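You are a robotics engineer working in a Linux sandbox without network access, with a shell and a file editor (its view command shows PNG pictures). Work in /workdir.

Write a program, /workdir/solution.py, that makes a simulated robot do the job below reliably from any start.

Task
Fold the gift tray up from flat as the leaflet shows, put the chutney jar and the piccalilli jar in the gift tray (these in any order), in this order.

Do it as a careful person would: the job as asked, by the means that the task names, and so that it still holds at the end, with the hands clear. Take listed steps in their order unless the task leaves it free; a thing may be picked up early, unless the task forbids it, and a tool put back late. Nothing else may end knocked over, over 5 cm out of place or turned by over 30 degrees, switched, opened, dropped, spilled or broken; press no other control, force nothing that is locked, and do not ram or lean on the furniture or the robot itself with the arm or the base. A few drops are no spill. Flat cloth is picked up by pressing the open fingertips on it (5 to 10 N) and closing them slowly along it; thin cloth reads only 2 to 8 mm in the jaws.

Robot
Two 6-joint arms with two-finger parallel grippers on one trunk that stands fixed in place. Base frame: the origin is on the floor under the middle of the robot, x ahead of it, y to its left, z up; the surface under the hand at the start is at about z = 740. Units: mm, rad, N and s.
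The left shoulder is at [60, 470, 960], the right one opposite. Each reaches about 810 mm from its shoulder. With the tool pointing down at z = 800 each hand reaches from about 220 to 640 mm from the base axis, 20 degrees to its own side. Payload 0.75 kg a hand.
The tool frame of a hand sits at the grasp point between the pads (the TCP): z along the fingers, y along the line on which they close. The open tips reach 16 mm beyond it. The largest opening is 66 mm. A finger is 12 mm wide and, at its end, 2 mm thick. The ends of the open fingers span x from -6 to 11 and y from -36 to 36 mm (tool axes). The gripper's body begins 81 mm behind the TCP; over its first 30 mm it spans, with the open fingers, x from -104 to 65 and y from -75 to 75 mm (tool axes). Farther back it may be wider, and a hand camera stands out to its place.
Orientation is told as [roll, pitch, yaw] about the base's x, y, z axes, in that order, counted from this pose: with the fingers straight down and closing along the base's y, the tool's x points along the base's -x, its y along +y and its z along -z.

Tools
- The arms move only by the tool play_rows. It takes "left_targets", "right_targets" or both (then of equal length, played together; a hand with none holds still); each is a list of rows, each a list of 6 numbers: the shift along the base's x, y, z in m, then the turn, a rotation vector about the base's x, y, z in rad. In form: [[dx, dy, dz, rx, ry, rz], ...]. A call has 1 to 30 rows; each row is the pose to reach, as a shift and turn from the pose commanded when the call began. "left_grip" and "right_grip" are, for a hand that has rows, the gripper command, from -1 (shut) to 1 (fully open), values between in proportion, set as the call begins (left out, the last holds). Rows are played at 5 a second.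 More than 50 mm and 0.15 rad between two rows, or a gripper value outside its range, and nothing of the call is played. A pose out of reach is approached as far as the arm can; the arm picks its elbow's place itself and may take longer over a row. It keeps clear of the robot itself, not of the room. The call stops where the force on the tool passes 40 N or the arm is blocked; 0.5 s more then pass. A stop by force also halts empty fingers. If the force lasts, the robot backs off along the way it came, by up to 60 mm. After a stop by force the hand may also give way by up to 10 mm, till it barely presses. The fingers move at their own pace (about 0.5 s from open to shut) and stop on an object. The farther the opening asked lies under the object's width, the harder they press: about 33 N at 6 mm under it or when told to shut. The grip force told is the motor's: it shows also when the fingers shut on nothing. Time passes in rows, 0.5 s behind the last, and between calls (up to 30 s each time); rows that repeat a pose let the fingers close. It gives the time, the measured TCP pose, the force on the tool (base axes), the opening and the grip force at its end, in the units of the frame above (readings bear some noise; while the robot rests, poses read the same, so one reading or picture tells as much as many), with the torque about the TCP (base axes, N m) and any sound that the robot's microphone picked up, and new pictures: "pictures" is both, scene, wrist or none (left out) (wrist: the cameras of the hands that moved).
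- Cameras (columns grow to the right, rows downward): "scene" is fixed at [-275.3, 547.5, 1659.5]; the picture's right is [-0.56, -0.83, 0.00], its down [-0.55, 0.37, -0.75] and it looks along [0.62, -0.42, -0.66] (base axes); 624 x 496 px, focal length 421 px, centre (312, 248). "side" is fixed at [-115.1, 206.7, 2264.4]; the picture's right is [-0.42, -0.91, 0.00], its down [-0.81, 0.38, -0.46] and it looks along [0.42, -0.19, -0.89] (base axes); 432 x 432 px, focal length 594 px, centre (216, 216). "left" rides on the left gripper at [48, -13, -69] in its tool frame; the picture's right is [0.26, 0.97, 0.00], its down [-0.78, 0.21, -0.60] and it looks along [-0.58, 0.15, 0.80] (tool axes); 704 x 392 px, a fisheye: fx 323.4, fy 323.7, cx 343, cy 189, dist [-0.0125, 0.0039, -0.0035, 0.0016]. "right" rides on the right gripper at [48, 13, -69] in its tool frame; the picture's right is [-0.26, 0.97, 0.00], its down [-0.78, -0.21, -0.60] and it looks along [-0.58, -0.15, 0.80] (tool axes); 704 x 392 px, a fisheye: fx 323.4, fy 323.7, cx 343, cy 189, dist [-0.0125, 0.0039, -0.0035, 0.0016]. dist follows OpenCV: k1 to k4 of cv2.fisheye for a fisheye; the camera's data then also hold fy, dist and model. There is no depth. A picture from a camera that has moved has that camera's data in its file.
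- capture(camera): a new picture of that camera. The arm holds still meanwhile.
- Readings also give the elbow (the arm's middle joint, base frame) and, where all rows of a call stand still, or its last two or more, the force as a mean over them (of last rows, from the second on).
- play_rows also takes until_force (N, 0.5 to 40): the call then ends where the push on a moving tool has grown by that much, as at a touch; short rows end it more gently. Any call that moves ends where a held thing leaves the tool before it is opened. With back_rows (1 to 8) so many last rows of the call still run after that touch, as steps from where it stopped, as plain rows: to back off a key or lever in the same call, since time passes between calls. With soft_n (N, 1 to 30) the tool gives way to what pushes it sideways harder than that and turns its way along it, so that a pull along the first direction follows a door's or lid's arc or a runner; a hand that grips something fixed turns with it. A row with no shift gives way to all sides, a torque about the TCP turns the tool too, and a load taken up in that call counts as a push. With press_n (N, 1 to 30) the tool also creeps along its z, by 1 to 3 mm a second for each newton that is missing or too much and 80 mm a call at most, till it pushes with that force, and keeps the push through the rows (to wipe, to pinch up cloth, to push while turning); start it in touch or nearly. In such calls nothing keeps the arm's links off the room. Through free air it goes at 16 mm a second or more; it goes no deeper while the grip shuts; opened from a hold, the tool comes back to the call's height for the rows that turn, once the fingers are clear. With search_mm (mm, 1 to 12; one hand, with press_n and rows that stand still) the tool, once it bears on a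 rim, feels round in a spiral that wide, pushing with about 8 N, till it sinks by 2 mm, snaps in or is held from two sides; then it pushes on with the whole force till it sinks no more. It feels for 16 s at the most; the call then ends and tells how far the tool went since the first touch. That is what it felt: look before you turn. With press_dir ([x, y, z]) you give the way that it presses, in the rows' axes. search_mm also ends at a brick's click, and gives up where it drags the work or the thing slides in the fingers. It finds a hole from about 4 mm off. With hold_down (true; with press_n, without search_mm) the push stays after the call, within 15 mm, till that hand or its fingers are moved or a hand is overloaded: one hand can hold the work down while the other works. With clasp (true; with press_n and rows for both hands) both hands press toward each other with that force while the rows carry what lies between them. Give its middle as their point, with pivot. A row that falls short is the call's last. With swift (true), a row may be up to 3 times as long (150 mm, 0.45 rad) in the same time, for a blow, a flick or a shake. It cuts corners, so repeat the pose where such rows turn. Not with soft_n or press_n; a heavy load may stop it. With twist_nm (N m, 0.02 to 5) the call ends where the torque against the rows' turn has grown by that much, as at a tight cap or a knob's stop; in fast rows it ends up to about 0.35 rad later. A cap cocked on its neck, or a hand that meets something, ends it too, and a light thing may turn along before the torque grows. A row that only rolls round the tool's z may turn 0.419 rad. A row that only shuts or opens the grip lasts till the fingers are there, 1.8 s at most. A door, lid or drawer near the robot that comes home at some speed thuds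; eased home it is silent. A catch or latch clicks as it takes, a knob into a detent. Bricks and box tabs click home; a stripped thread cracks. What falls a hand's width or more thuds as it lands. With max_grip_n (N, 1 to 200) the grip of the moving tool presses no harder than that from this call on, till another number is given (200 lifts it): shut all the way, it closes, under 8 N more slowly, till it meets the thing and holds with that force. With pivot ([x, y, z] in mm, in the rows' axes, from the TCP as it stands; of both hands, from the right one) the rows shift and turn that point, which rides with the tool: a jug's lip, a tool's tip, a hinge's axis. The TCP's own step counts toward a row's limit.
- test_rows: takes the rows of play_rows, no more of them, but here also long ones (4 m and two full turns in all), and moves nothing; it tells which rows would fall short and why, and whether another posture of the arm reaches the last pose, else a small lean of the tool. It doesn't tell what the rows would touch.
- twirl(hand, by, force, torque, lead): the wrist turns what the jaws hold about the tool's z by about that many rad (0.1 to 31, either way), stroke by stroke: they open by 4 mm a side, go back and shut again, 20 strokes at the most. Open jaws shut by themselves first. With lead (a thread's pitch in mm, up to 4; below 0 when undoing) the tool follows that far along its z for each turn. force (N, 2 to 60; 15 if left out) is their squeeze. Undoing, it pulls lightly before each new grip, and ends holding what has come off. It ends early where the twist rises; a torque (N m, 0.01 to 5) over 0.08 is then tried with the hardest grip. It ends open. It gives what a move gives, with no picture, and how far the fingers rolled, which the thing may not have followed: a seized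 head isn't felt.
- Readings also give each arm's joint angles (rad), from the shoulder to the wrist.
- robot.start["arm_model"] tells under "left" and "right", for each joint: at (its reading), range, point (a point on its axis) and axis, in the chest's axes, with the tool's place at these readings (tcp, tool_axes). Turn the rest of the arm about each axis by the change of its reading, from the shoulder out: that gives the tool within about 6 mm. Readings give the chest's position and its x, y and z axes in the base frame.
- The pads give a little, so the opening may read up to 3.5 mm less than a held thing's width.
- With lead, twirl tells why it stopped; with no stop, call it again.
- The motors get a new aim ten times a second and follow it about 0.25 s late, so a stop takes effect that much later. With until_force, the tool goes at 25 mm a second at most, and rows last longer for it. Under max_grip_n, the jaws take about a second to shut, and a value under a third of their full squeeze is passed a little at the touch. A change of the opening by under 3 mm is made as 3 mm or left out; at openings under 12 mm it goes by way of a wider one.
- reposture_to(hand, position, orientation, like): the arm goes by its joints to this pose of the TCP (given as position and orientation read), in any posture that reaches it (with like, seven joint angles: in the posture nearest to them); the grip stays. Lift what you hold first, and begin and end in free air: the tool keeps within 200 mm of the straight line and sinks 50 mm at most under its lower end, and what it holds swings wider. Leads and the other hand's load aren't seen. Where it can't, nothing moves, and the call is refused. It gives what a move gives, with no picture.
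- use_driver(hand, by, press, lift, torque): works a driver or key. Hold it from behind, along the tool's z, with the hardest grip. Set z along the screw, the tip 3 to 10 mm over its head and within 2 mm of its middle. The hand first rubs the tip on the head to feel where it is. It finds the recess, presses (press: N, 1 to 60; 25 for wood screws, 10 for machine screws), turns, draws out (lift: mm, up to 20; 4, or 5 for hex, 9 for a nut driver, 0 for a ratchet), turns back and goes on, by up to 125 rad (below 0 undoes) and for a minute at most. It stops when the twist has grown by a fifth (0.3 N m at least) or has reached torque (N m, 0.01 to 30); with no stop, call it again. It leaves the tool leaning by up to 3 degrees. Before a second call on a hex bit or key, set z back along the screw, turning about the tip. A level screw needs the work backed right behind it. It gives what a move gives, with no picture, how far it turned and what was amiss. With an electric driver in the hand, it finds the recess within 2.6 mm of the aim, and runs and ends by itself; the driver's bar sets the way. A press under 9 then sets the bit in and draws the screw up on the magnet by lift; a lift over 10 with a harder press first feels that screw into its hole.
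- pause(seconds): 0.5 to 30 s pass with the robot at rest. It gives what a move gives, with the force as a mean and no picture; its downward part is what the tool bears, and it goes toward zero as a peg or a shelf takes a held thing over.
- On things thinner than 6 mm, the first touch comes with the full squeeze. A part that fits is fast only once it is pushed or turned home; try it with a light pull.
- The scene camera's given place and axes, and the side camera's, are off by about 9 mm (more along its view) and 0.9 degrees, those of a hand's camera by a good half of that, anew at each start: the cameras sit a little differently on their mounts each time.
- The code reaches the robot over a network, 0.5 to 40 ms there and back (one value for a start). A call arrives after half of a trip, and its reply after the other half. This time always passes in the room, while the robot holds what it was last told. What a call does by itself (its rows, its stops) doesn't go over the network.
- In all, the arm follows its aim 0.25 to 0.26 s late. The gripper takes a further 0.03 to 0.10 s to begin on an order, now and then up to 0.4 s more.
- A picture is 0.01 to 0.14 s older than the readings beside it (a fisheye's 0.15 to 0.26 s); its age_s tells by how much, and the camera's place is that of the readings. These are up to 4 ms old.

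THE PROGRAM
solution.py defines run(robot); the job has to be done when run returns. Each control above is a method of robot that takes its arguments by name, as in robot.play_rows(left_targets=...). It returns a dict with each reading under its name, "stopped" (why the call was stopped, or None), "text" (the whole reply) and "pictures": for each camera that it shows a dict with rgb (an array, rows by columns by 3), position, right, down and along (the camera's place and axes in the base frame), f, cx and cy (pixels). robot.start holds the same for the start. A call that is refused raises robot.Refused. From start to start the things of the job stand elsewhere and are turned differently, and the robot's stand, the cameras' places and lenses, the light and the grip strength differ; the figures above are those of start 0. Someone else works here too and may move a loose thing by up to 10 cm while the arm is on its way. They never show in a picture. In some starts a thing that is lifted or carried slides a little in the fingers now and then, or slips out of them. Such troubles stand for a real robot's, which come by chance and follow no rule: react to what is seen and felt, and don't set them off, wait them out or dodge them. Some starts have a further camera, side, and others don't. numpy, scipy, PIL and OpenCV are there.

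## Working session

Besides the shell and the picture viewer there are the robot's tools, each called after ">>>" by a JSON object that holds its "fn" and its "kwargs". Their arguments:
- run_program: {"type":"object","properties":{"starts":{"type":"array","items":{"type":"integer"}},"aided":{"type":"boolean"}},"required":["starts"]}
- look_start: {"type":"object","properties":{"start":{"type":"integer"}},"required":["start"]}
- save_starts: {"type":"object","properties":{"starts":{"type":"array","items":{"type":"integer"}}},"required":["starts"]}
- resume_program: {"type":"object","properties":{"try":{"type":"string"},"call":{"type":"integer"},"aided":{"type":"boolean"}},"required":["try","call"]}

Start 0 reads:
time: 0.0
left_position: [358.9, 674.8, 1020.4]
left_orientation: [-0.016, 0.023, 0.002]
left_contact_force: [-0.4, -1.0, -0.4]
left_ft_torque: [0.02, 0.06, -0.01]
left_gripper_width: 66.0
left_grasp_force: 0.1
left_joint angles: [-0.6, 0.037, 0.0, 1.66, 0.0, 1.475, -0.599]
left_elbow: [117.9, 510.1, 1258.1]
right_position: [314.7, -160.7, 1075.1]
right_orientation: [-0.009, 0.009, 0.006]
right_contact_force: [0.7, 0.7, -0.4]
right_ft_torque: [-0.04, 0.02, 0.0]
right_gripper_width: 66.0
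right_grasp_force: 0.2
right_joint angles: [0.881, 0.154, 0.0, 1.326, 0.002, 1.676, 0.876]
right_elbow: [126.8, -389.0, 1247.0]
chest position: [-0.0, 0.1, 959.9]
chest axes: [[1.0, 0.0, 0.0], [0.0, 1.0, 0.0], [0.0, 0.0, 1.0]]
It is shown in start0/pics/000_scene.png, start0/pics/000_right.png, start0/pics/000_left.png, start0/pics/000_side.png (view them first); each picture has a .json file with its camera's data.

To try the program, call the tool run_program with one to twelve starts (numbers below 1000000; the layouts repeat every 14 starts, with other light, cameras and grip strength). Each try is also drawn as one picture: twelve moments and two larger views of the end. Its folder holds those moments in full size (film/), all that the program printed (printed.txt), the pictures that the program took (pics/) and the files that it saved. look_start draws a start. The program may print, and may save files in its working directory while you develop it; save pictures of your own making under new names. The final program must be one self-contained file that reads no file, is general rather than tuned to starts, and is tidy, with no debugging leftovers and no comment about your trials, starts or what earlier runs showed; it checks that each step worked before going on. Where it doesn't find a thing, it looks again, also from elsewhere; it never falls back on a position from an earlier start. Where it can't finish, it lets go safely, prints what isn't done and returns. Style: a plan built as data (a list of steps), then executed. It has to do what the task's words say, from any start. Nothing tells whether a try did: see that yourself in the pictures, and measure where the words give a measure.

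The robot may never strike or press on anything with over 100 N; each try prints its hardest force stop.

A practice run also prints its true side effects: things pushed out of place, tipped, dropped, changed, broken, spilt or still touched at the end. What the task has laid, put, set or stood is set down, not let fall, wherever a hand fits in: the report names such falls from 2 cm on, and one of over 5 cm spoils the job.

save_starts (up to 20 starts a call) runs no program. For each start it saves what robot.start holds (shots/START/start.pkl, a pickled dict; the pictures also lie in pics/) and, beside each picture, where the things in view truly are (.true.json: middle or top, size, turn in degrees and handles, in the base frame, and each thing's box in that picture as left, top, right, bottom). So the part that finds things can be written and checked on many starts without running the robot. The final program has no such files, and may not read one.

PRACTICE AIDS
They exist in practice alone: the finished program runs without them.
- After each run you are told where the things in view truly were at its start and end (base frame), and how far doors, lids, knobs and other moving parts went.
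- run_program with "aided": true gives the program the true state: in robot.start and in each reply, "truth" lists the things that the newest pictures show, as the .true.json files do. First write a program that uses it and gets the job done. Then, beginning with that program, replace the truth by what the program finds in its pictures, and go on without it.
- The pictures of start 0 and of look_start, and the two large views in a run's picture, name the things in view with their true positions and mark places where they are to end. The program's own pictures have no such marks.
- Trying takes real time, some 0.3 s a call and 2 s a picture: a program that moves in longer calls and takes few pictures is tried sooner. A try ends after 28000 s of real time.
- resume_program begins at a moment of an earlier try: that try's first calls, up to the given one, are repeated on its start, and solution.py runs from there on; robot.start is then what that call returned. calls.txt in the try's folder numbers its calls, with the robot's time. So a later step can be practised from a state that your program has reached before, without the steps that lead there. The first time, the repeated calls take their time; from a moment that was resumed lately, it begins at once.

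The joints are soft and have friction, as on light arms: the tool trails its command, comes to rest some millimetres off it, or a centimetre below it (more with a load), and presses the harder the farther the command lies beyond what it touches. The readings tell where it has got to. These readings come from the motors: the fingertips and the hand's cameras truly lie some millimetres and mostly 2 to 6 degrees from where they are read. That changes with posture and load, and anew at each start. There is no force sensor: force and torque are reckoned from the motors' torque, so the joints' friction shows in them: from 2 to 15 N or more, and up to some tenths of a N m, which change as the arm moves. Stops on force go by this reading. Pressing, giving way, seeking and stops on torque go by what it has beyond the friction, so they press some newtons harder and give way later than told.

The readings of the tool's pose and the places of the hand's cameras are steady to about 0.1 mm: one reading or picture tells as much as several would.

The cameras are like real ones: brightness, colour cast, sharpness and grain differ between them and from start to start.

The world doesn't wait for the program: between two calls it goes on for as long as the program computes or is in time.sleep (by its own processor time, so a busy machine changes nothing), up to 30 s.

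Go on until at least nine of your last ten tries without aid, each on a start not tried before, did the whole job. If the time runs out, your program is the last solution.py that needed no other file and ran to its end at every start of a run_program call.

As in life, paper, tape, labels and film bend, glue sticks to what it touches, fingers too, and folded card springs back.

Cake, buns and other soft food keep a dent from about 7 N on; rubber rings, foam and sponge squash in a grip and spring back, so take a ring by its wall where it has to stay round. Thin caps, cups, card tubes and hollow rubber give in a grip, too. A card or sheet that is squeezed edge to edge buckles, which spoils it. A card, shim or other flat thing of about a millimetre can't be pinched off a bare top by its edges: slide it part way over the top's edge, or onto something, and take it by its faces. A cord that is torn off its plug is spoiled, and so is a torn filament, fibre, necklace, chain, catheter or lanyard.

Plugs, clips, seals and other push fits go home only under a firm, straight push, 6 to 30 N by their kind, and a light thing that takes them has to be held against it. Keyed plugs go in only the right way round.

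```bash
cd /workdir; ls -laR . | head -50; nproc; free -g; python3 -c "import numpy, scipy, cv2, PIL; print(numpy.__version__, scipy.__version__, cv2.__version__, PIL.__version__)"
```

```text
.:
total 16
drwxr-xr-x  4 agent agent 4096 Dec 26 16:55 .
drwxr-xr-x 22 root  root  4096 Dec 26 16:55 ..
drwxr-xr-x  2 agent agent 4096 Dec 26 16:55 pics
drwxr-xr-x  3 agent agent 4096 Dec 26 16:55 start0

./pics:
total 8
drwxr-xr-x 2 agent agent 4096 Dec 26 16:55 .
drwxr-xr-x 4 agent agent 4096 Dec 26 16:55 ..

./start0:
total 12
drwxr-xr-x 3 agent agent 4096 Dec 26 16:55 .
drwxr-xr-x 4 agent agent 4096 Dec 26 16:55 ..
drwxr-xr-x 2 agent agent 4096 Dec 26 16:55 pics

./start0/pics:
total 1568
drwxr-xr-x 2 agent agent   4096 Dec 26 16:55 .
drwxr-xr-x 3 agent agent   4096 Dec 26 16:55 ..
-rw-r--r-- 1 agent agent    272 Jan  1  1970 000_left.json
-rw-r--r-- 1 agent agent 386124 Jan  1  1970 000_left.png
-rw-r--r-- 1 agent agent    274 Jan  1  1970 000_right.json
-rw-r--r-- 1 agent agent 406458 Jan  1  1970 000_right.png
-rw-r--r-- 1 agent agent    197 Jan  1  1970 000_scene.json
-rw-r--r-- 1 agent agent 474529 Jan  1  1970 000_scene.png
-rw-r--r-- 1 agent agent    198 Jan  1  1970 000_side.json
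-rw-r--r-- 1 agent agent 303213 Jan  1  1970 000_side.png
2
               total        used        free      shared  buff/cache   available
Mem:               3           0           3           0           0           3
Swap:              0           0           0
2.3.5 1.16.1 4.12.0 12.3.0
```

View /workdir/start0/pics/000_scene.png

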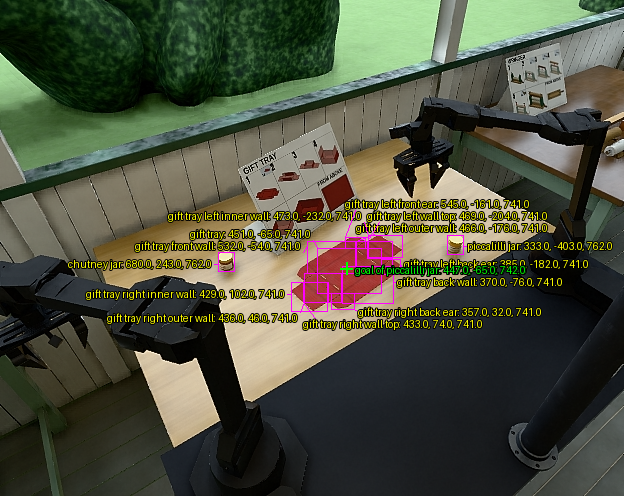

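View /workdir/start0/pics/000_right.png

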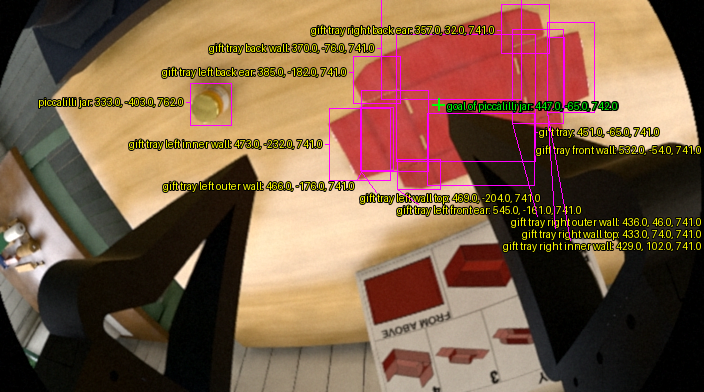

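View /workdir/start0/pics/000_left.png

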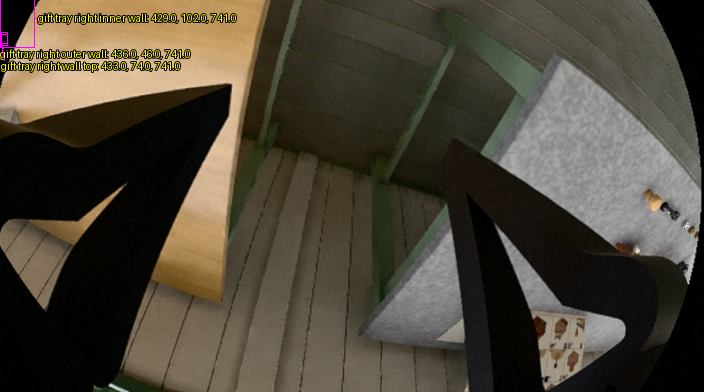

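View /workdir/start0/pics/000_side.png

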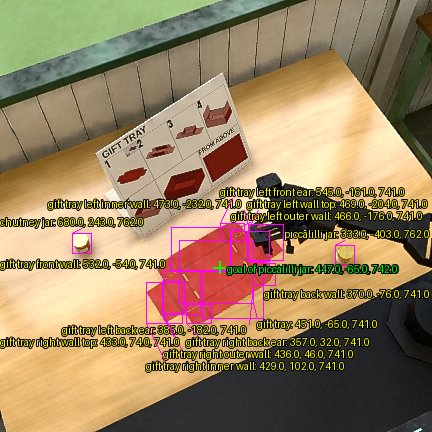

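>>> {"fn": "save_starts", "kwargs": {"starts": [0,1,2,3,4,5,6,7,8,9,10,11,12,13]}}

```text
shots/0: start.pkl, pics/000_scene.true.json, pics/000_right.true.json, pics/000_left.true.json, pics/000_side.true.json
shots/1: start.pkl, pics/000_scene.true.json, pics/000_right.true.json, pics/000_left.true.json, pics/000_side.true.json
shots/2: start.pkl, pics/000_scene.true.json, pics/000_right.true.json, pics/000_left.true.json, pics/000_side.true.json
shots/3: start.pkl, pics/000_scene.true.json, pics/000_right.true.json, pics/000_left.true.json, pics/000_side.true.json
shots/4: start.pkl, pics/000_scene.true.json, pics/000_right.true.json, pics/000_left.true.json, pics/000_side.true.json
shots/5: start.pkl, pics/000_scene.true.json, pics/000_right.true.json, pics/000_left.true.json, pics/000_side.true.json
shots/6: start.pkl, pics/000_scene.true.json, pics/000_right.true.json, pics/000_left.true.json, pics/000_side.true.json
shots/7: start.pkl, pics/000_scene.true.json, pics/000_right.true.json, pics/000_left.true.json, pics/000_side.true.json
shots/8: start.pkl, pics/000_scene.true.json, pics/000_right.true.json, pics/000_left.true.json, pics/000_side.true.json
shots/9: start.pkl, pics/000_scene.true.json, pics/000_right.true.json, pics/000_left.true.json, pics/000_side.true.json
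shots/10: start.pkl, pics/000_scene.true.json, pics/000_right.true.json, pics/000_left.true.json, pics/000_side.true.json
shots/11: start.pkl, pics/000_scene.true.json, pics/000_right.true.json, pics/000_left.true.json, pics/000_side.true.json
shots/12: start.pkl, pics/000_scene.true.json, pics/000_right.true.json, pics/000_left.true.json, pics/000_side.true.json
shots/13: start.pkl, pics/000_scene.true.json, pics/000_right.true.json, pics/000_left.true.json, pics/000_side.true.json
```

```bash
cd /workdir; cat start0/pics/*.json
```

```text
{"position": [312.1, 663.5, 1091.6], "right": [-0.2585, 0.966, -0.0098], "down": [0.7891, 0.217, 0.5746], "along": [0.5572, 0.1408, -0.8184], "f": 323.4, "cx": 343.0, "cy": 189.0, "fy": 323.7, "dist": [-0.0125, 0.0039, -0.0035, 0.0016], "model": "fisheye", "age_s": 0.222}{"position": [267.5, -147.5, 1144.6], "right": [0.252, 0.9676, -0.0118], "down": [0.7823, -0.1966, 0.591], "along": [0.5696, -0.1582, -0.8065], "f": 323.4, "cx": 343.0, "cy": 189.0, "fy": 323.7, "dist": [-0.0125, 0.0039, -0.0035, 0.0016], "model": "fisheye", "age_s": 0.212}{"position": [-275.3, 547.5, 1659.5], "right": [-0.5555, -0.8315, 0.0], "down": [-0.5509, 0.368, -0.7491], "along": [0.6229, -0.4161, -0.6625], "f": 420.9, "cx": 312.0, "cy": 248.0, "age_s": 0.097}{"position": [-115.1, 206.7, 2264.4], "right": [-0.4227, -0.9063, 0.0], "down": [-0.8054, 0.3756, -0.4585], "along": [0.4156, -0.1938, -0.8887], "f": 593.5, "cx": 216.0, "cy": 216.0, "age_s": 0.086}
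```

```bash
cd /workdir; ls shots/0 shots/0/pics; cat shots/0/pics/000_scene.true.json; python3 -c "
import pickle
d=pickle.load(open('shots/0/start.pkl','rb'))
for k,v in d.items():
    if k=='pictures':
        for c,p in v.items(): print(c,{a:(b if a!='rgb' else b.shape) for a,b in p.items()})
    else: print(k,v)
"
```

```text
shots/0:
pics
start.pkl

shots/0/pics:
000_left.json
000_left.png
000_left.true.json
000_right.json
000_right.png
000_right.true.json
000_scene.json
000_scene.png
000_scene.true.json
000_side.json
000_side.png
000_side.true.json
{"time_s": 0.0, "things": [{"name": "gift tray", "centre": [451.0, -65.0, 741.0], "size": [171.0, 112.0, 2.0], "yaw": 98.0, "tilt": 0, "foot_top_z": [740.0, 742.0], "box": [317, 248, 381, 293]}, {"name": "chutney jar", "centre": [680.0, 243.0, 762.0], "size": [43.0, 43.0, 45.0], "yaw": 179.0, "tilt": 0, "foot_top_z": [740.0, 785.0], "box": [218, 252, 234, 271]}, {"name": "gift tray inside", "top": [447.0, -65.0, 742.0], "size": [132.0, 86.0], "yaw": 98.0}, {"name": "piccalilli jar", "centre": [333.0, -403.0, 762.0], "size": [43.0, 43.0, 45.0], "yaw": -117.0, "tilt": 0, "foot_top_z": [740.0, 785.0], "box": [447, 235, 463, 254]}, {"name": "gift tray left back ear", "centre": [385.0, -182.0, 741.0], "handles": [[392.0, -201.0, 741.0]], "moves": "turns", "axis": [-0.99, -0.13, 0.0], "pivot": [380.0, -158.0, 741.0], "now": 0.0, "shut_open": [90.0, 0.0], "box": [381, 259, 400, 274]}, {"name": "gift tray back wall", "centre": [370.0, -76.0, 741.0], "moves": "turns", "axis": [-0.13, 0.99, 0.0], "pivot": [396.0, -72.0, 741.0], "now": -0.0, "shut_open": [90.0, 0.0], "box": [342, 266, 393, 303]}, {"name": "gift tray left outer wall", "centre": [466.0, -176.0, 741.0], "moves": "turns", "axis": [-0.99, -0.13, 0.0], "pivot": [462.0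, -150.0, 741.0], "now": 0.0, "shut_open": [90.0, 0.0], "box": [356, 241, 392, 266]}, {"name": "gift tray left wall top", "centre": [469.0, -204.0, 741.0], "moves": "turns", "axis": [-0.99, -0.13, 0.0], "pivot": [469.0, -201.0, 741.0], "now": -0.0, "shut_open": [90.0, 0.0], "box": [367, 241, 392, 258]}, {"name": "gift tray left inner wall", "centre": [473.0, -232.0, 741.0], "handles": [[475.0, -249.0, 741.0]], "moves": "turns", "axis": [-0.99, -0.13, 0.0], "pivot": [470.0, -206.0, 741.0], "now": -0.0, "shut_open": [90.0, 0.0], "box": [368, 235, 402, 257]}, {"name": "gift tray right back ear", "centre": [357.0, 32.0, 741.0], "handles": [[359.0, 51.0, 741.0]], "moves": "turns", "axis": [0.99, 0.13, 0.0], "pivot": [358.0, 7.0, 741.0], "now": -0.0, "shut_open": [90.0, 0.0], "box": [331, 293, 354, 309]}, {"name": "gift tray left front ear", "centre": [545.0, -161.0, 741.0], "handles": [[544.0, -181.0, 741.0]], "moves": "turns", "axis": [-0.99, -0.13, 0.0], "pivot": [544.0, -137.0, 741.0], "now": -0.0, "shut_open": [90.0, 0.0], "box": [345, 237, 365, 248]}, {"name": "gift tray front wall", "centre": [532.0, -54.0, 741.0], "moves": "turns", "axis": [0.13, -0.99, 0.0], "pivot": [507.0, -58.0, 741.0], "now": -0.0, "shut_open": [90.0, 0.0], "box": [307, 241, 355, 273]}, {"name": "gift tray right outer wall", "centre": [436.0, 46.0, 741.0], "moves": "turns", "axis": [0.99, 0.13, 0.0], "pivot": [440.0, 20.0, 741.0], "now": 0.0, "shut_open": [90.0, 0.0], "box": [304, 273, 341, 302]}, {"name": "gift tray right wall top", "centre": [433.0, 74.0, 741.0], "moves": "turns", "axis": [0.99, 0.13, 0.0], "pivot": [433.0, 72.0, 741.0], "now": -0.0, "shut_open": [90.0, 0.0], "box": [303, 282, 328, 302]}, {"name": "gift tray right inner wall", "centre": [429.0, 102.0, 741.0], "handles": [[427.0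, 120.0, 741.0]], "moves": "turns", "axis": [0.99, 0.13, 0.0], "pivot": [432.0, 77.0, 741.0], "now": -0.0, "shut_open": [90.0, 0.0], "box": [291, 282, 327, 311]}]}stopped None
text time: 0.0
left_position: [358.9, 674.8, 1020.4]
left_orientation: [-0.016, 0.023, 0.002]
left_contact_force: [-0.4, -1.0, -0.4]
left_ft_torque: [0.02, 0.06, -0.01]
left_gripper_width: 66.0
left_grasp_force: 0.1
left_joint angles: [-0.6, 0.037, 0.0, 1.66, 0.0, 1.475, -0.599]
left_elbow: [117.9, 510.1, 1258.1]
right_position: [314.7, -160.7, 1075.1]
right_orientation: [-0.009, 0.009, 0.006]
right_contact_force: [0.7, 0.7, -0.4]
right_ft_torque: [-0.04, 0.02, 0.0]
right_gripper_width: 66.0
right_grasp_force: 0.2
right_joint angles: [0.881, 0.154, 0.0, 1.326, 0.002, 1.676, 0.876]
right_elbow: [126.8, -389.0, 1247.0]
chest position: [-0.0, 0.1, 959.9]
chest axes: [[1.0, 0.0, 0.0], [0.0, 1.0, 0.0], [0.0, 0.0, 1.0]]
time 0.0
left_position [358.9, 674.8, 1020.4]
left_orientation [-0.016, 0.023, 0.002]
left_contact_force [-0.4, -1.0, -0.4]
left_ft_torque [0.02, 0.06, -0.01]
left_gripper_width 66.0
left_grasp_force 0.1
left_joint angles [-0.6, 0.037, 0.0, 1.66, 0.0, 1.475, -0.599]
left_elbow [117.9, 510.1, 1258.1]
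right_position [314.7, -160.7, 1075.1]
right_orientation [-0.009, 0.009, 0.006]
right_contact_force [0.7, 0.7, -0.4]
right_ft_torque [-0.04, 0.02, 0.0]
right_gripper_width 66.0
right_grasp_force 0.2
right_joint angles [0.881, 0.154, 0.0, 1.326, 0.002, 1.676, 0.876]
right_elbow [126.8, -389.0, 1247.0]
chest position [-0.0, 0.1, 959.9]
chest axes [[1.0, 0.0, 0.0], [0.0, 1.0, 0.0], [0.0, 0.0, 1.0]]
scene {'position': array([-275.3,  547.5, 1659.5]), 'right': array([-0.5555, -0.8315,  0.    ]), 'down': array([-0.5509,  0.368 , -0.7491]), 'along': array([ 0.6229, -0.4161, -0.6625]), 'f': 420.9, 'cx': 312.0, 'cy': 248.0, 'age_s': 0.097, 'rgb': (496, 624, 3)}
right {'position': array([ 267.5, -147.5, 1144.6]), 'right': array([ 0.252 ,  0.9676, -0.0118]), 'down': array([ 0.7823, -0.1966,  0.591 ]), 'along': array([ 0.5696, -0.1582, -0.8065]), 'f': 323.4, 'cx': 343.0, 'cy': 189.0, 'fy': 323.7, 'dist': array([-0.0125,  0.0039, -0.0035,  0.0016]), 'model': 'fisheye', 'age_s': 0.212, 'rgb': (392, 704, 3)}
left {'position': array([ 312.1,  663.5, 1091.6]), 'right': array([-0.2585,  0.966 , -0.0098]), 'down': array([0.7891, 0.217 , 0.5746]), 'along': array([ 0.5572,  0.1408, -0.8184]), 'f': 323.4, 'cx': 343.0, 'cy': 189.0, 'fy': 323.7, 'dist': array([-0.0125,  0.0039, -0.0035,  0.0016]), 'model': 'fisheye', 'age_s': 0.222, 'rgb': (392, 704, 3)}
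side {'position': array([-115.1,  206.7, 2264.4]), 'right': array([-0.4227, -0.9063,  0.    ]), 'down': array([-0.8054,  0.3756, -0.4585]), 'along': array([ 0.4156, -0.1938, -0.8887]), 'f': 593.5, 'cx': 216.0, 'cy': 216.0, 'age_s': 0.086, 'rgb': (432, 432, 3)}
arm_model {'left': {'at': [-0.60092, 0.03613, 0.0, 1.65998, -0.00035, 1.47428, -0.59917], 'range': [[-3.05433, 3.05433], [-1.81514, 1.22173], [0.0, 0.0], [0.03491, 3.10669], [-3.05433, 3.05433], [-1.8326, 2.19911], [-3.05433, 3.05433]], 'point': [[60.0, 470.0, -48.0], [60.0, 470.0, 0.0], [60.0, 470.0, 0.0], [118.0, 509.8, 297.6], [281.7, 622.0, 272.6], [363.5, 678.1, 260.1], [361.0, 676.4, 155.4]], 'axis': [[0.0, 0.0, -1.0], [-0.5654, 0.8248, 0.0], [0.0, 0.0, 0.0], [-0.5654, 0.8248, 0.0], [-0.8183, -0.561, 0.125], [-0.5654, 0.8248, 0.0004], [0.024, 0.016, 0.9996]], 'slides': [False, False, False, False, False, False, False], 'tcp': [358.8, 674.9, 60.5], 'tool_axes': [[-0.9997, -0.0023, 0.0233], [-0.0027, 0.9999, -0.016], [-0.0233, -0.016, -0.9996]]}, 'right': {'at': [0.88157, 0.15324, 0.0, 1.32558, 0.00157, 1.67621, 0.8765], 'range': [[-3.05433, 3.05433], [-1.81514, 1.22173], [0.0, 0.0], [0.03491, 3.10669], [-3.05433, 3.05433], [-1.8326, 2.19911], [-3.05433, 3.05433]], 'point': [[60.0, -470.0, -48.1], [60.0, -470.0, 0.0], [60.0, -470.0, 0.0], [126.6, -389.2, 287.4], [253.2, -235.5, 305.7], [316.5, -158.7, 314.9], [315.5, -159.7, 210.2]], 'axis': [[0.0, 0.0, 1.0], [-0.7718, 0.6359, 0.0], [0.0, 0.0, 0.0], [-0.7718, 0.6359, 0.0], [0.6332, 0.7685, 0.0917], [-0.7718, 0.6358, 0.0015], [-0.0097, -0.0095, -0.9999]], 'slides': [False, False, False, False, False, False, False], 'tcp': [314.7, -160.6, 115.2], 'tool_axes': [[-1.0, -0.0044, 0.009], [-0.0045, 0.9999, -0.0094], [-0.0089, -0.0095, -0.9999]]}}
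```

```bash
cd /workdir; mkdir -p tools view; cat > tools/summ.py <<'E'
import json,pickle,glob,sys,os
import numpy as np
for s in sorted(int(x) for x in os.listdir('shots')):
    th={}
    for f in glob.glob(f'shots/{s}/pics/*.true.json'):
        for t in json.load(open(f))['things']: th[t['name']]=t
    d=pickle.load(open(f'shots/{s}/start.pkl','rb'))
    print('== start',s, list(d['pictures']), 'L',d['left_position'],'R',d['right_position'],'chest',d['chest position'], 'scene',d['pictures']['scene']['position'], d['pictures']['scene']['f'])
    for n,t in th.items():
        if 'pivot' in t: continue
        print('   ',n,{k:v for k,v in t.items() if k not in('name','box')})
    c=np.array(th['gift tray']['centre']); y=np.radians(th['gift tray']['yaw'])
    R=np.array([[np.cos(y),np.sin(y),0],[-np.sin(y),np.cos(y),0],[0,0,1]])
    if len(sys.argv)>1:
      for n,t in sorted(th.items()):
        if 'pivot' in t: print('      ',n,'c',np.round(R@(t['centre']-c),1),'piv',np.round(R@(t['pivot']-c),1),'h',[np.round(R@(h-c),1) for h in np.array(t.get('handles',[]))])
E
python3 tools/summ.py; python3 tools/summ.py 1 | head -80
```

```text
== start 0 ['scene', 'right', 'left', 'side'] L [358.9, 674.8, 1020.4] R [314.7, -160.7, 1075.1] chest [-0.0, 0.1, 959.9] scene [-275.3  547.5 1659.5] 420.9
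    gift tray {'centre': [451.0, -65.0, 741.0], 'size': [171.0, 112.0, 2.0], 'yaw': 98.0, 'tilt': 0, 'foot_top_z': [740.0, 742.0]}
    chutney jar {'centre': [680.0, 243.0, 762.0], 'size': [43.0, 43.0, 45.0], 'yaw': 179.0, 'tilt': 0, 'foot_top_z': [740.0, 785.0]}
    gift tray inside {'top': [447.0, -65.0, 742.0], 'size': [132.0, 86.0], 'yaw': 98.0}
    piccalilli jar {'centre': [333.0, -403.0, 762.0], 'size': [43.0, 43.0, 45.0], 'yaw': -117.0, 'tilt': 0, 'foot_top_z': [740.0, 785.0]}
== start 1 ['scene', 'right', 'left', 'side'] L [325.7, 136.1, 997.1] R [367.5, -197.6, 1017.1] chest [-0.0, 0.0, 960.0] scene [ 400.1 1051.  1545.7] 681.4
    gift tray {'centre': [417.0, 4.0, 741.0], 'size': [171.0, 112.0, 2.0], 'yaw': -123.0, 'tilt': 0, 'foot_top_z': [740.0, 742.0]}
    chutney jar {'centre': [358.0, 240.0, 762.0], 'size': [43.0, 43.0, 45.0], 'yaw': -173.0, 'tilt': 0, 'foot_top_z': [740.0, 785.0]}
    gift tray inside {'top': [421.0, 2.0, 742.0], 'size': [132.0, 86.0], 'yaw': -123.0}
    piccalilli jar {'centre': [450.0, -316.0, 762.0], 'size': [43.0, 43.0, 45.0], 'yaw': 27.0, 'tilt': 0, 'foot_top_z': [740.0, 785.0]}
== start 2 ['scene', 'right', 'left', 'side'] L [387.0, 215.1, 1036.2] R [396.3, -127.9, 970.8] chest [0.0, 0.1, 959.9] scene [ 987.5 -321.5 1530.3] 536.0
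    gift tray {'centre': [474.0, 33.0, 741.0], 'size': [171.0, 112.0, 2.0], 'yaw': 91.0, 'tilt': 0, 'foot_top_z': [740.0, 742.0]}
    chutney jar {'centre': [283.0, 237.0, 762.0], 'size': [43.0, 43.0, 45.0], 'yaw': -19.0, 'tilt': 0, 'foot_top_z': [740.0, 785.0]}
    gift tray inside {'top': [470.0, 33.0, 742.0], 'size': [132.0, 86.0], 'yaw': 91.0}
    piccalilli jar {'centre': [439.0, -322.0, 762.0], 'size': [43.0, 43.0, 45.0], 'yaw': -104.0, 'tilt': 0, 'foot_top_z': [740.0, 785.0]}
== start 3 ['scene', 'right', 'left', 'side'] L [327.0, 133.8, 1059.7] R [324.9, -136.3, 1025.4] chest [-0.1, -0.0, 960.0] scene [  40.1 1039.5 1582.8] 681.4
    gift tray {'centre': [434.0, 49.0, 741.0], 'size': [171.0, 112.0, 2.0], 'yaw': 111.0, 'tilt': 0, 'foot_top_z': [740.0, 742.0]}
    chutney jar {'centre': [289.0, 323.0, 762.0], 'size': [43.0, 43.0, 45.0], 'yaw': 83.0, 'tilt': 0, 'foot_top_z': [740.0, 785.0]}
    gift tray inside {'top': [430.0, 48.0, 742.0], 'size': [132.0, 86.0], 'yaw': 111.0}
    piccalilli jar {'centre': [427.0, -315.0, 762.0], 'size': [43.0, 43.0, 45.0], 'yaw': -78.0, 'tilt': 0, 'foot_top_z': [740.0, 785.0]}
== start 4 ['scene', 'right', 'left', 'side'] L [349.7, 40.8, 990.1] R [405.5, -323.3, 971.5] chest [0.1, -0.0, 960.0] scene [ 235.5  683.7 1352.6] 630.5
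    gift tray {'centre': [349.0, -135.0, 741.0], 'size': [171.0, 112.0, 2.0], 'yaw': 5.0, 'tilt': 0, 'foot_top_z': [740.0, 742.0]}
    chutney jar {'centre': [310.0, 237.0, 762.0], 'size': [43.0, 43.0, 45.0], 'yaw': -15.0, 'tilt': 0, 'foot_top_z': [740.0, 785.0]}
    gift tray inside {'top': [349.0, -131.0, 742.0], 'size': [132.0, 86.0], 'yaw': 5.0}
    piccalilli jar {'centre': [361.0, -379.0, 762.0], 'size': [43.0, 43.0, 45.0], 'yaw': -94.0, 'tilt': 0, 'foot_top_z': [740.0, 785.0]}
== start 5 ['scene', 'right', 'left', 'side'] L [370.7, 191.7, 1010.4] R [317.1, -155.3, 1029.1] chest [-0.1, -0.1, 959.9] scene [ 606.  -604.6 1514.8] 468.3
    gift tray {'centre': [403.0, -1.0, 741.0], 'size': [171.0, 112.0, 2.0], 'yaw': 113.0, 'tilt': 0, 'foot_top_z': [740.0, 742.0]}
    chutney jar {'centre': [331.0, 268.0, 762.0], 'size': [43.0, 43.0, 45.0], 'yaw': -137.0, 'tilt': 0, 'foot_top_z': [740.0, 785.0]}
    gift tray inside {'top': [399.0, -3.0, 742.0], 'size': [132.0, 86.0], 'yaw': 113.0}
    piccalilli jar {'centre': [459.0, -294.0, 762.0], 'size': [43.0, 43.0, 45.0], 'yaw': 138.0, 'tilt': 0, 'foot_top_z': [740.0, 785.0]}
== start 6 ['scene', 'right', 'left', 'side'] L [340.3, 91.0, 985.6] R [291.5, -746.9, 967.6] chest [0.1, -0.1, 959.9] scene [  29.4  379.2 1622.5] 646.0
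    gift tray {'centre': [372.0, -61.0, 741.0], 'size': [171.0, 112.0, 2.0], 'yaw': -24.0, 'tilt': 0, 'foot_top_z': [740.0, 742.0]}
    chutney jar {'centre': [451.0, 257.0, 762.0], 'size': [43.0, 43.0, 45.0], 'yaw': -40.0, 'tilt': 0, 'foot_top_z': [740.0, 785.0]}
    gift tray inside {'top': [374.0, -58.0, 742.0], 'size': [132.0, 86.0], 'yaw': -24.0}
    piccalilli jar {'centre': [547.0, -341.0, 762.0], 'size': [43.0, 43.0, 45.0], 'yaw': 119.0, 'tilt': 0, 'foot_top_z': [740.0, 785.0]}
== start 7 ['scene', 'right', 'left', 'side'] L [365.0, 252.0, 973.0] R [341.4, -84.3, 976.8] chest [-0.1, 0.0, 959.9] scene [   72.1 -1402.4  1747.8] 681.4
    gift tray {'centre': [424.0, 90.0, 741.0], 'size': [171.0, 112.0, 2.0], 'yaw': 113.0, 'tilt': 0, 'foot_top_z': [740.0, 742.0]}
    chutney jar {'centre': [506.0, 296.0, 762.0], 'size': [43.0, 43.0, 45.0], 'yaw': 12.0, 'tilt': 0, 'foot_top_z': [740.0, 785.0]}
    gift tray inside {'top': [420.0, 88.0, 742.0], 'size': [132.0, 86.0], 'yaw': 113.0}
    piccalilli jar {'centre': [370.0, -298.0, 762.0], 'size': [43.0, 43.0, 45.0], 'yaw': -43.0, 'tilt': 0, 'foot_top_z': [740.0, 785.0]}
== start 8 ['scene', 'right', 'left', 'side'] L [326.7, 133.8, 1027.0] R [391.9, -140.5, 945.3] chest [0.0, -0.0, 960.0] scene [-174.9  956.3 1579.7] 681.4
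    gift tray {'centre': [422.0, -53.0, 741.0], 'size': [171.0, 112.0, 2.0], 'yaw': -137.0, 'tilt': 0, 'foot_top_z': [740.0, 742.0]}
    chutney jar {'centre': [514.0, 411.0, 762.0], 'size': [43.0, 43.0, 45.0], 'yaw': -145.0, 'tilt': 0, 'foot_top_z': [740.0, 785.0]}
    gift tray inside {'top': [425.0, -56.0, 742.0], 'size': [132.0, 86.0], 'yaw': -137.0}
    piccalilli jar {'centre': [378.0, -318.0, 762.0], 'size': [43.0, 43.0, 45.0], 'yaw': 91.0, 'tilt': 0, 'foot_top_z': [740.0, 785.0]}
== start 9 ['scene', 'right', 'left', 'side'] L [388.2, 619.0, 938.4] R [388.1, -404.3, 993.5] chest [0.0, -0.0, 960.0] scene [-228.7  534.  1686.5] 522.1
    gift tray {'centre': [444.0, -152.0, 741.0], 'size': [171.0, 112.0, 2.0], 'yaw': 81.0, 'tilt': 0, 'foot_top_z': [740.0, 742.0]}
    chutney jar {'centre': [536.0, 233.0, 762.0], 'size': [43.0, 43.0, 45.0], 'yaw': 99.0, 'tilt': 0, 'foot_top_z': [740.0, 785.0]}
    gift tray inside {'top': [440.0, -152.0, 742.0], 'size': [132.0, 86.0], 'yaw': 81.0}
    piccalilli jar {'centre': [327.0, -512.0, 762.0], 'size': [43.0, 43.0, 45.0], 'yaw': -21.0, 'tilt': 0, 'foot_top_z': [740.0, 785.0]}
== start 10 ['scene', 'right', 'left', 'side'] L [347.5, 52.8, 981.7] R [409.4, -287.1, 1032.3] chest [-0.1, 0.1, 959.8] scene [-148.5 -358.4 1495.6] 539.1
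    gift tray {'centre': [372.0, -108.0, 741.0], 'size': [171.0, 112.0, 2.0], 'yaw': -106.0, 'tilt': 0, 'foot_top_z': [740.0, 742.0]}
    chutney jar {'centre': [372.0, 233.0, 762.0], 'size': [43.0, 43.0, 45.0], 'yaw': 124.0, 'tilt': 0, 'foot_top_z': [740.0, 785.0]}
    gift tray inside {'top': [376.0, -109.0, 742.0], 'size': [132.0, 86.0], 'yaw': -106.0}
    piccalilli jar {'centre': [422.0, -309.0, 762.0], 'size': [43.0, 43.0, 45.0], 'yaw': -175.0, 'tilt': 0, 'foot_top_z': [740.0, 785.0]}
== start 11 ['scene', 'right', 'left', 'side'] L [274.4, 90.0, 1072.4] R [425.6, -252.5, 988.1] chest [0.0, 0.0, 959.9] scene [-237.   798.6 1596.2] 681.4
    gift tray {'centre': [401.0, -32.0, 741.0], 'size': [171.0, 112.0, 2.0], 'yaw': 16.0, 'tilt': 0, 'foot_top_z': [740.0, 742.0]}
    chutney jar {'centre': [456.0, 213.0, 762.0], 'size': [43.0, 43.0, 45.0], 'yaw': 161.0, 'tilt': 0, 'foot_top_z': [740.0, 785.0]}
    gift tray inside {'top': [400.0, -28.0, 742.0], 'size': [132.0, 86.0], 'yaw': 16.0}
    piccalilli jar {'centre': [236.0, -280.0, 762.0], 'size': [43.0, 43.0, 45.0], 'yaw': -87.0, 'tilt': 0, 'foot_top_z': [740.0, 785.0]}
== start 12 ['scene', 'right', 'left', 'side'] L [278.0, 79.0, 1061.4] R [366.5, -199.4, 1020.6] chest [0.0, 0.0, 960.1] scene [ 154.9  597.  1415.1] 578.3
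    gift tray {'centre': [429.0, -76.0, 741.0], 'size': [171.0, 112.0, 2.0], 'yaw': 133.0, 'tilt': 0, 'foot_top_z': [740.0, 742.0]}
    chutney jar {'centre': [446.0, 249.0, 762.0], 'size': [43.0, 43.0, 45.0], 'yaw': 146.0, 'tilt': 0, 'foot_top_z': [740.0, 785.0]}
    gift tray inside {'top': [426.0, -78.0, 742.0], 'size': [132.0, 86.0], 'yaw': 133.0}
    piccalilli jar {'centre': [391.0, -287.0, 762.0], 'size': [43.0, 43.0, 45.0], 'yaw': -11.0, 'tilt': 0, 'foot_top_z': [740.0, 785.0]}
== start 13 ['scene', 'right', 'left', 'side'] L [398.8, 194.2, 987.0] R [374.1, -183.9, 971.5] chest [-0.1, 0.1, 960.0] scene [ 322.7 1355.1 1793.6] 681.4
    gift tray {'centre': [499.0, 17.0, 741.0], 'size': [171.0, 112.0, 2.0], 'yaw': -71.0, 'tilt': 0, 'foot_top_z': [740.0, 742.0]}
    chutney jar {'centre': [514.0, 251.0, 762.0], 'size': [43.0, 43.0, 45.0], 'yaw': -79.0, 'tilt': 0, 'foot_top_z': [740.0, 785.0]}
    gift tray inside {'top': [503.0, 18.0, 742.0], 'size': [132.0, 86.0], 'yaw': -71.0}
    piccalilli jar {'centre': [313.0, -286.0, 762.0], 'size': [43.0, 43.0, 45.0], 'yaw': -16.0, 'tilt': 0, 'foot_top_z': [740.0, 785.0]}
== start 0 ['scene', 'right', 'left', 'side'] L [358.9, 674.8, 1020.4] R [314.7, -160.7, 1075.1] chest [-0.0, 0.1, 959.9] scene [-275.3  547.5 1659.5] 420.9
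    gift tray {'centre': [451.0, -65.0, 741.0], 'size': [171.0, 112.0, 2.0], 'yaw': 98.0, 'tilt': 0, 'foot_top_z': [740.0, 742.0]}
    chutney jar {'centre': [680.0, 243.0, 762.0], 'size': [43.0, 43.0, 45.0], 'yaw': 179.0, 'tilt': 0, 'foot_top_z': [740.0, 785.0]}
    gift tray inside {'top': [447.0, -65.0, 742.0], 'size': [132.0, 86.0], 'yaw': 98.0}
    piccalilli jar {'centre': [333.0, -403.0, 762.0], 'size': [43.0, 43.0, 45.0], 'yaw': -117.0, 'tilt': 0, 'foot_top_z': [740.0, 785.0]}
       gift tray back wall c [ 0.4 81.7  0. ] piv [ 0.7 55.4  0. ] h []
       gift tray front wall c [ -0.4 -81.7   0. ] piv [ -0.9 -56.4   0. ] h []
       gift tray left back ear c [-106.7   81.6    0. ] piv [-82.2  83.3   0. ] h [array([-126.5,   77.4,    0. ])]
       gift tray left front ear c [-108.1  -79.7    0. ] piv [-84.2 -82.1   0. ] h [array([-127.8,  -76. ,    0. ])]
       gift tray left inner wall c [-168.4    1.5    0. ] piv [-142.3    0.8    0. ] h [array([-185.5,    1.8,    0. ])]
       gift tray left outer wall c [-112.     0.6    0. ] piv [-85.7   0.9   0. ] h []
       gift tray left wall top c [-140.2    1.5    0. ] piv [-137.2    1.1    0. ] h []
       gift tray right back ear c [109.1  79.6   0. ] piv [84.2 82.1  0. ] h [array([127.7,  75. ,   0. ])]
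       gift tray right inner wall c [168.4  -1.5   0. ] piv [143.3  -0.9   0. ] h [array([186.5,  -2. ,   0. ])]
       gift tray right outer wall c [112.   -0.6   0. ] piv [85.7 -0.9  0. ] h []
       gift tray right wall top c [140.2  -1.5   0. ] piv [138.2  -1.2   0. ] h []
== start 1 ['scene', 'right', 'left', 'side'] L [325.7, 136.1, 997.1] R [367.5, -197.6, 1017.1] chest [-0.0, 0.0, 960.0] scene [ 400.1 1051.  1545.7] 681.4
    gift tray {'centre': [417.0, 4.0, 741.0], 'size': [171.0, 112.0, 2.0], 'yaw': -123.0, 'tilt': 0, 'foot_top_z': [740.0, 742.0]}
    chutney jar {'centre': [358.0, 240.0, 762.0], 'size': [43.0, 43.0, 45.0], 'yaw': -173.0, 'tilt': 0, 'foot_top_z': [740.0, 785.0]}
    gift tray inside {'top': [421.0, 2.0, 742.0], 'size': [132.0, 86.0], 'yaw': -123.0}
    piccalilli jar {'centre': [450.0, -316.0, 762.0], 'size': [43.0, 43.0, 45.0], 'yaw': 27.0, 'tilt': 0, 'foot_top_z': [740.0, 785.0]}
       gift tray back wall c [ 0.2 82.4  0. ] piv [ 0.4 56.3  0. ] h []
       gift tray front wall c [ -0.2 -82.4   0. ] piv [  0.4 -55.8   0. ] h []
       gift tray left back ear c [-107.7   81.5    0. ] piv [-83.6  82.8   0. ] h [array([-127.5,   77. ,    0. ])]
       gift tray left front ear c [-108.   -79.7    0. ] piv [-83.9 -81.9   0. ] h [array([-127.4,  -75.6,    0. ])]
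       gift tray left inner wall c [-168.4    0.4    0. ] piv [-142.3    0.6    0. ] h [array([-186.4,    0.6,    0. ])]
       gift tray left outer wall c [-112.1   -0.     0. ] piv [-86.    0.2   0. ] h []
       gift tray left wall top c [-140.1    0.9    0. ] piv [-137.3    0.3    0. ] h []
       gift tray right back ear c [107.5  80.5   0. ] piv [83.4 82.8  0. ] h [array([127.7,  77. ,   0. ])]
       gift tray right front ear c [108.  -80.1   0. ] piv [ 83.1 -82.    0. ] h [array([127. , -76.1,   0. ])]
       gift tray right inner wall c [167.8   0.5   0. ] piv [142.6   0.8   0. ] h [array([185.8,   0.3,   0. ])]
       gift tray right outer wall c [112.1   0.    0. ] piv [86.  -0.2  0. ] h []
       gift tray right wall top c [140.4   0.5   0. ] piv [138.1   0.3   0. ] h []
== start 2 ['scene', 'right', 'left', 'side'] L [387.0, 215.1, 1036.2] R [396.3, -127.9, 970.8] chest [0.0, 0.1, 959.9] scene [ 987.5 -321.5 1530.3] 536.0
    gift tray {'centre': [474.0, 33.0, 741.0], 'size': [171.0, 112.0, 2.0], 'yaw': 91.0, 'tilt': 0, 'foot_top_z': [740.0, 742.0]}
    chutney jar {'centre': [283.0, 237.0, 762.0], 'size': [43.0, 43.0, 45.0], 'yaw': -19.0, 'tilt': 0, 'foot_top_z': [740.0, 785.0]}
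    gift tray inside {'top': [470.0, 33.0, 742.0], 'size': [132.0, 86.0], 'yaw': 91.0}
    piccalilli jar {'centre': [439.0, -322.0, 762.0], 'size': [43.0, 43.0, 45.0], 'yaw': -104.0, 'tilt': 0, 'foot_top_z': [740.0, 785.0]}
       gift tray back wall c [ 0.4 82.   0. ] piv [-0. 56.  0.] h []
       gift tray front wall c [  0.6 -82.    0. ] piv [  0. -56.   0.] h []
       gift tray left back ear c [-107.6   80.9    0. ] piv [-83.6  82.5   0. ] h [array([-127.7,   76.2,    0. ])]
       gift tray left front ear c [-107.4  -80.1    0. ] piv [-82.5 -82.6   0. ] h [array([-126.4,  -76.8,    0. ])]
       gift tray left inner wall c [-1.68e+02 -1.00e-01  0.00e+00] piv [-142.    -0.5    0. ] h [array([-186. ,    0.2,    0. ])]
       gift tray left outer wall c [-112.   -0.    0.] piv [-85.    0.5   0. ] h []
       gift tray left wall top c [-140.    -0.6    0. ] piv [-137.     0.4    0. ] h []
       gift tray right back ear c [107.4  81.1   0. ] piv [83.5 83.6  0. ] h [array([127.4,  76.8,   0. ])]
       gift tray right front ear c [108.6 -79.9   0. ] piv [ 83.6 -81.5   0. ] h [array([127.7, -75.2,   0. ])]
       gift tray right inner wall c [168.    1.1   0. ] piv [143.    0.5   0. ] h [array([186. ,   0.8,   0. ])]
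       gift tray right outer wall c [112.   1.   0.] piv [86.   0.5  0. ] h []
       gift tray right wall top c [141.    0.5   0. ] piv [138.    0.6   0. ] h []
== start 3 ['scene', 'right', 'left', 'side'] L [327.0, 133.8, 1059.7] R [324.9, -136.3, 1025.4] chest [-0.1, -0.0, 960.0] scene [  40.1 1039.5 1582.8] 681.4
    gift tray {'centre': [434.0, 49.0, 741.0], 'size': [171.0, 112.0, 2.0], 'yaw': 111.0, 'tilt': 0, 'foot_top_z': [740.0, 742.0]}
    chutney jar {'centre': [289.0, 323.0, 762.0], 'size': [43.0, 43.0, 45.0], 'yaw': 83.0, 'tilt': 0, 'foot_top_z': [740.0, 785.0]}
    gift tray inside {'top': [430.0, 48.0, 742.0], 'size': [132.0, 86.0], 'yaw': 111.0}
    piccalilli jar {'centre': [427.0, -315.0, 762.0], 'size': [43.0, 43.0, 45.0], 'yaw': -78.0, 'tilt': 0, 'foot_top_z': [740.0, 785.0]}
       gift tray back wall c [ 0.5 82.3  0. ] piv [ 0.3 56.6  0. ] h []
       gift tray front wall c [ -0.2 -81.3   0. ] piv [  0.  -55.7   0. ] h []
       gift tray left back ear c [-107.2   80.8    0. ] piv [-82.7  83.2   0. ] h [array([-126.6,   77.5,    0. ])]
       gift tray left front ear c [-107.7  -79.7    0. ] piv [-83.7 -81.4   0. ] h [array([-127.5,  -75.3,    0. ])]
       gift tray left inner wall c [-167.7    1.2    0. ] piv [-142.1    1.     0. ] h [array([-186.1,    0.7,    0. ])]
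       gift tray left outer wall c [-112.     1.2    0. ] piv [-85.4   0.7   0. ] h []
       gift tray left wall top c [-140.2    0.3    0. ] piv [-138.     0.5    0. ] h []
       gift tray right back ear c [108.1  80.6   0. ] piv [84.1 82.3  0. ] h [array([127.8,  76.3,   0. ])]
       gift tray right front ear c [107.2 -80.8   0. ] piv [ 83.  -82.2   0. ] h [array([127. , -76.6,   0. ])]
       gift tray right inner wall c [168.1  -0.2   0. ] piv [ 1.424e+02 -1.000e-01  0.000e+00] h [array([186.1,  -0.7,   0. ])]
       gift tray right outer wall c [112.4  -0.3   0. ] piv [85.8  0.3  0. ] h []
       gift tray right wall top c [140.2  -0.3   0. ] piv [138.   -0.5   0. ] h []
== start 4 ['scene', 'right', 'left', 'side'] L [349.7, 40.8, 990.1] R [405.5, -323.3, 971.5] chest [0.1, -0.0, 960.0] scene [ 235.5  683.7 1352.6] 630.5
    gift tray {'centre': [349.0, -135.0, 741.0], 'size': [171.0, 112.0, 2.0], 'yaw': 5.0, 'tilt': 0, 'foot_top_z': [740.0, 742.0]}
    chutney jar {'centre': [310.0, 237.0, 762.0], 'size': [43.0, 43.0, 45.0], 'yaw': -15.0, 'tilt': 0, 'foot_top_z': [740.0, 785.0]}
    gift tray inside {'top': [349.0, -131.0, 742.0], 'size': [132.0, 86.0], 'yaw': 5.0}
    piccalilli jar {'centre': [361.0, -379.0, 762.0], 'size': [43.0, 43.0, 45.0], 'yaw': -94.0, 'tilt': 0, 'foot_top_z': [740.0, 785.0]}
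       gift tray back wall c [ 0.2 82.3  0. ] piv [-0.1 56.2  0. ] h []
       gift tray front wall c [  0.8 -82.4   0. ] piv [  0.1 -56.2   0. ] h []
       gift tray left back ear c [-107.5   79.7    0. ] piv [-83.1  82.6   0. ] h [array([-126.8,   76.3,    0. ])]
       gift tray left front ear c [-107.5  -80.9    0. ] piv [-82.6 -83.1   0. ] h [array([-127.2,  -77.2,    0. ])]
       gift tray left inner wall c [-167.7   -0.4    0. ] piv [-142.6   -0.6    0. ] h [array([-185.8,   -0.8,    0. ])]
       gift tray left outer wall c [-111.4   -0.3    0. ] piv [-85.4  -0.6   0. ] h []
       gift tray left wall top c [-139.6   -0.8    0. ] piv [-137.6   -1.     0. ] h []
       gift tray right back ear c [107.5  80.9   0. ] piv [83.6 83.   0. ] h [array([127.2,  77.2,   0. ])]Traceback (most recent call last):
  File "/workdir/tools/summ.py", line 16, in <module>
    if 'pivot' in t: print('      ',n,'c',np.round(R@(t['centre']-c),1),'piv',np.round(R@(t['pivot']-c),1),'h',[np.round(R@(h-c),1) for h in np.array(t.get('handles',[]))])
                     ~~~~~^^^^^^^^^^^^^^^^^^^^^^^^^^^^^^^^^^^^^^^^^^^^^^^^^^^^^^^^^^^^^^^^^^^^^^^^^^^^^^^^^^^^^^^^^^^^^^^^^^^^^^^^^^^^^^^^^^^^^^^^^^^^^^^^^^^^^^^^^^^^^^^^^^
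BrokenPipeError: [Errno 32] Broken pipe
```

```bash
cd /workdir; python3 -c "
from PIL import Image
im=Image.new('RGB',(624*3,496*3))
for i in range(9):
    im.paste(Image.open(f'shots/{i}/pics/000_scene.png'),((i%3)*624,(i//3)*496))
im.save('view/scenes0.png')
im=Image.new('RGB',(624*3,496*2))
for i in range(5):
    im.paste(Image.open(f'shots/{i+9}/pics/000_scene.png'),((i%3)*624,(i//3)*496))
im.save('view/scenes1.png')
Image.open('shots/0/pics/000_side.png').crop((80,60,300,340)).resize((1100,1400),Image.LANCZOS).save('view/a.png')
Image.open('shots/0/pics/000_right.png').resize((1408,784),Image.LANCZOS).save('view/b.png')
"
```

```text
(no output)
```

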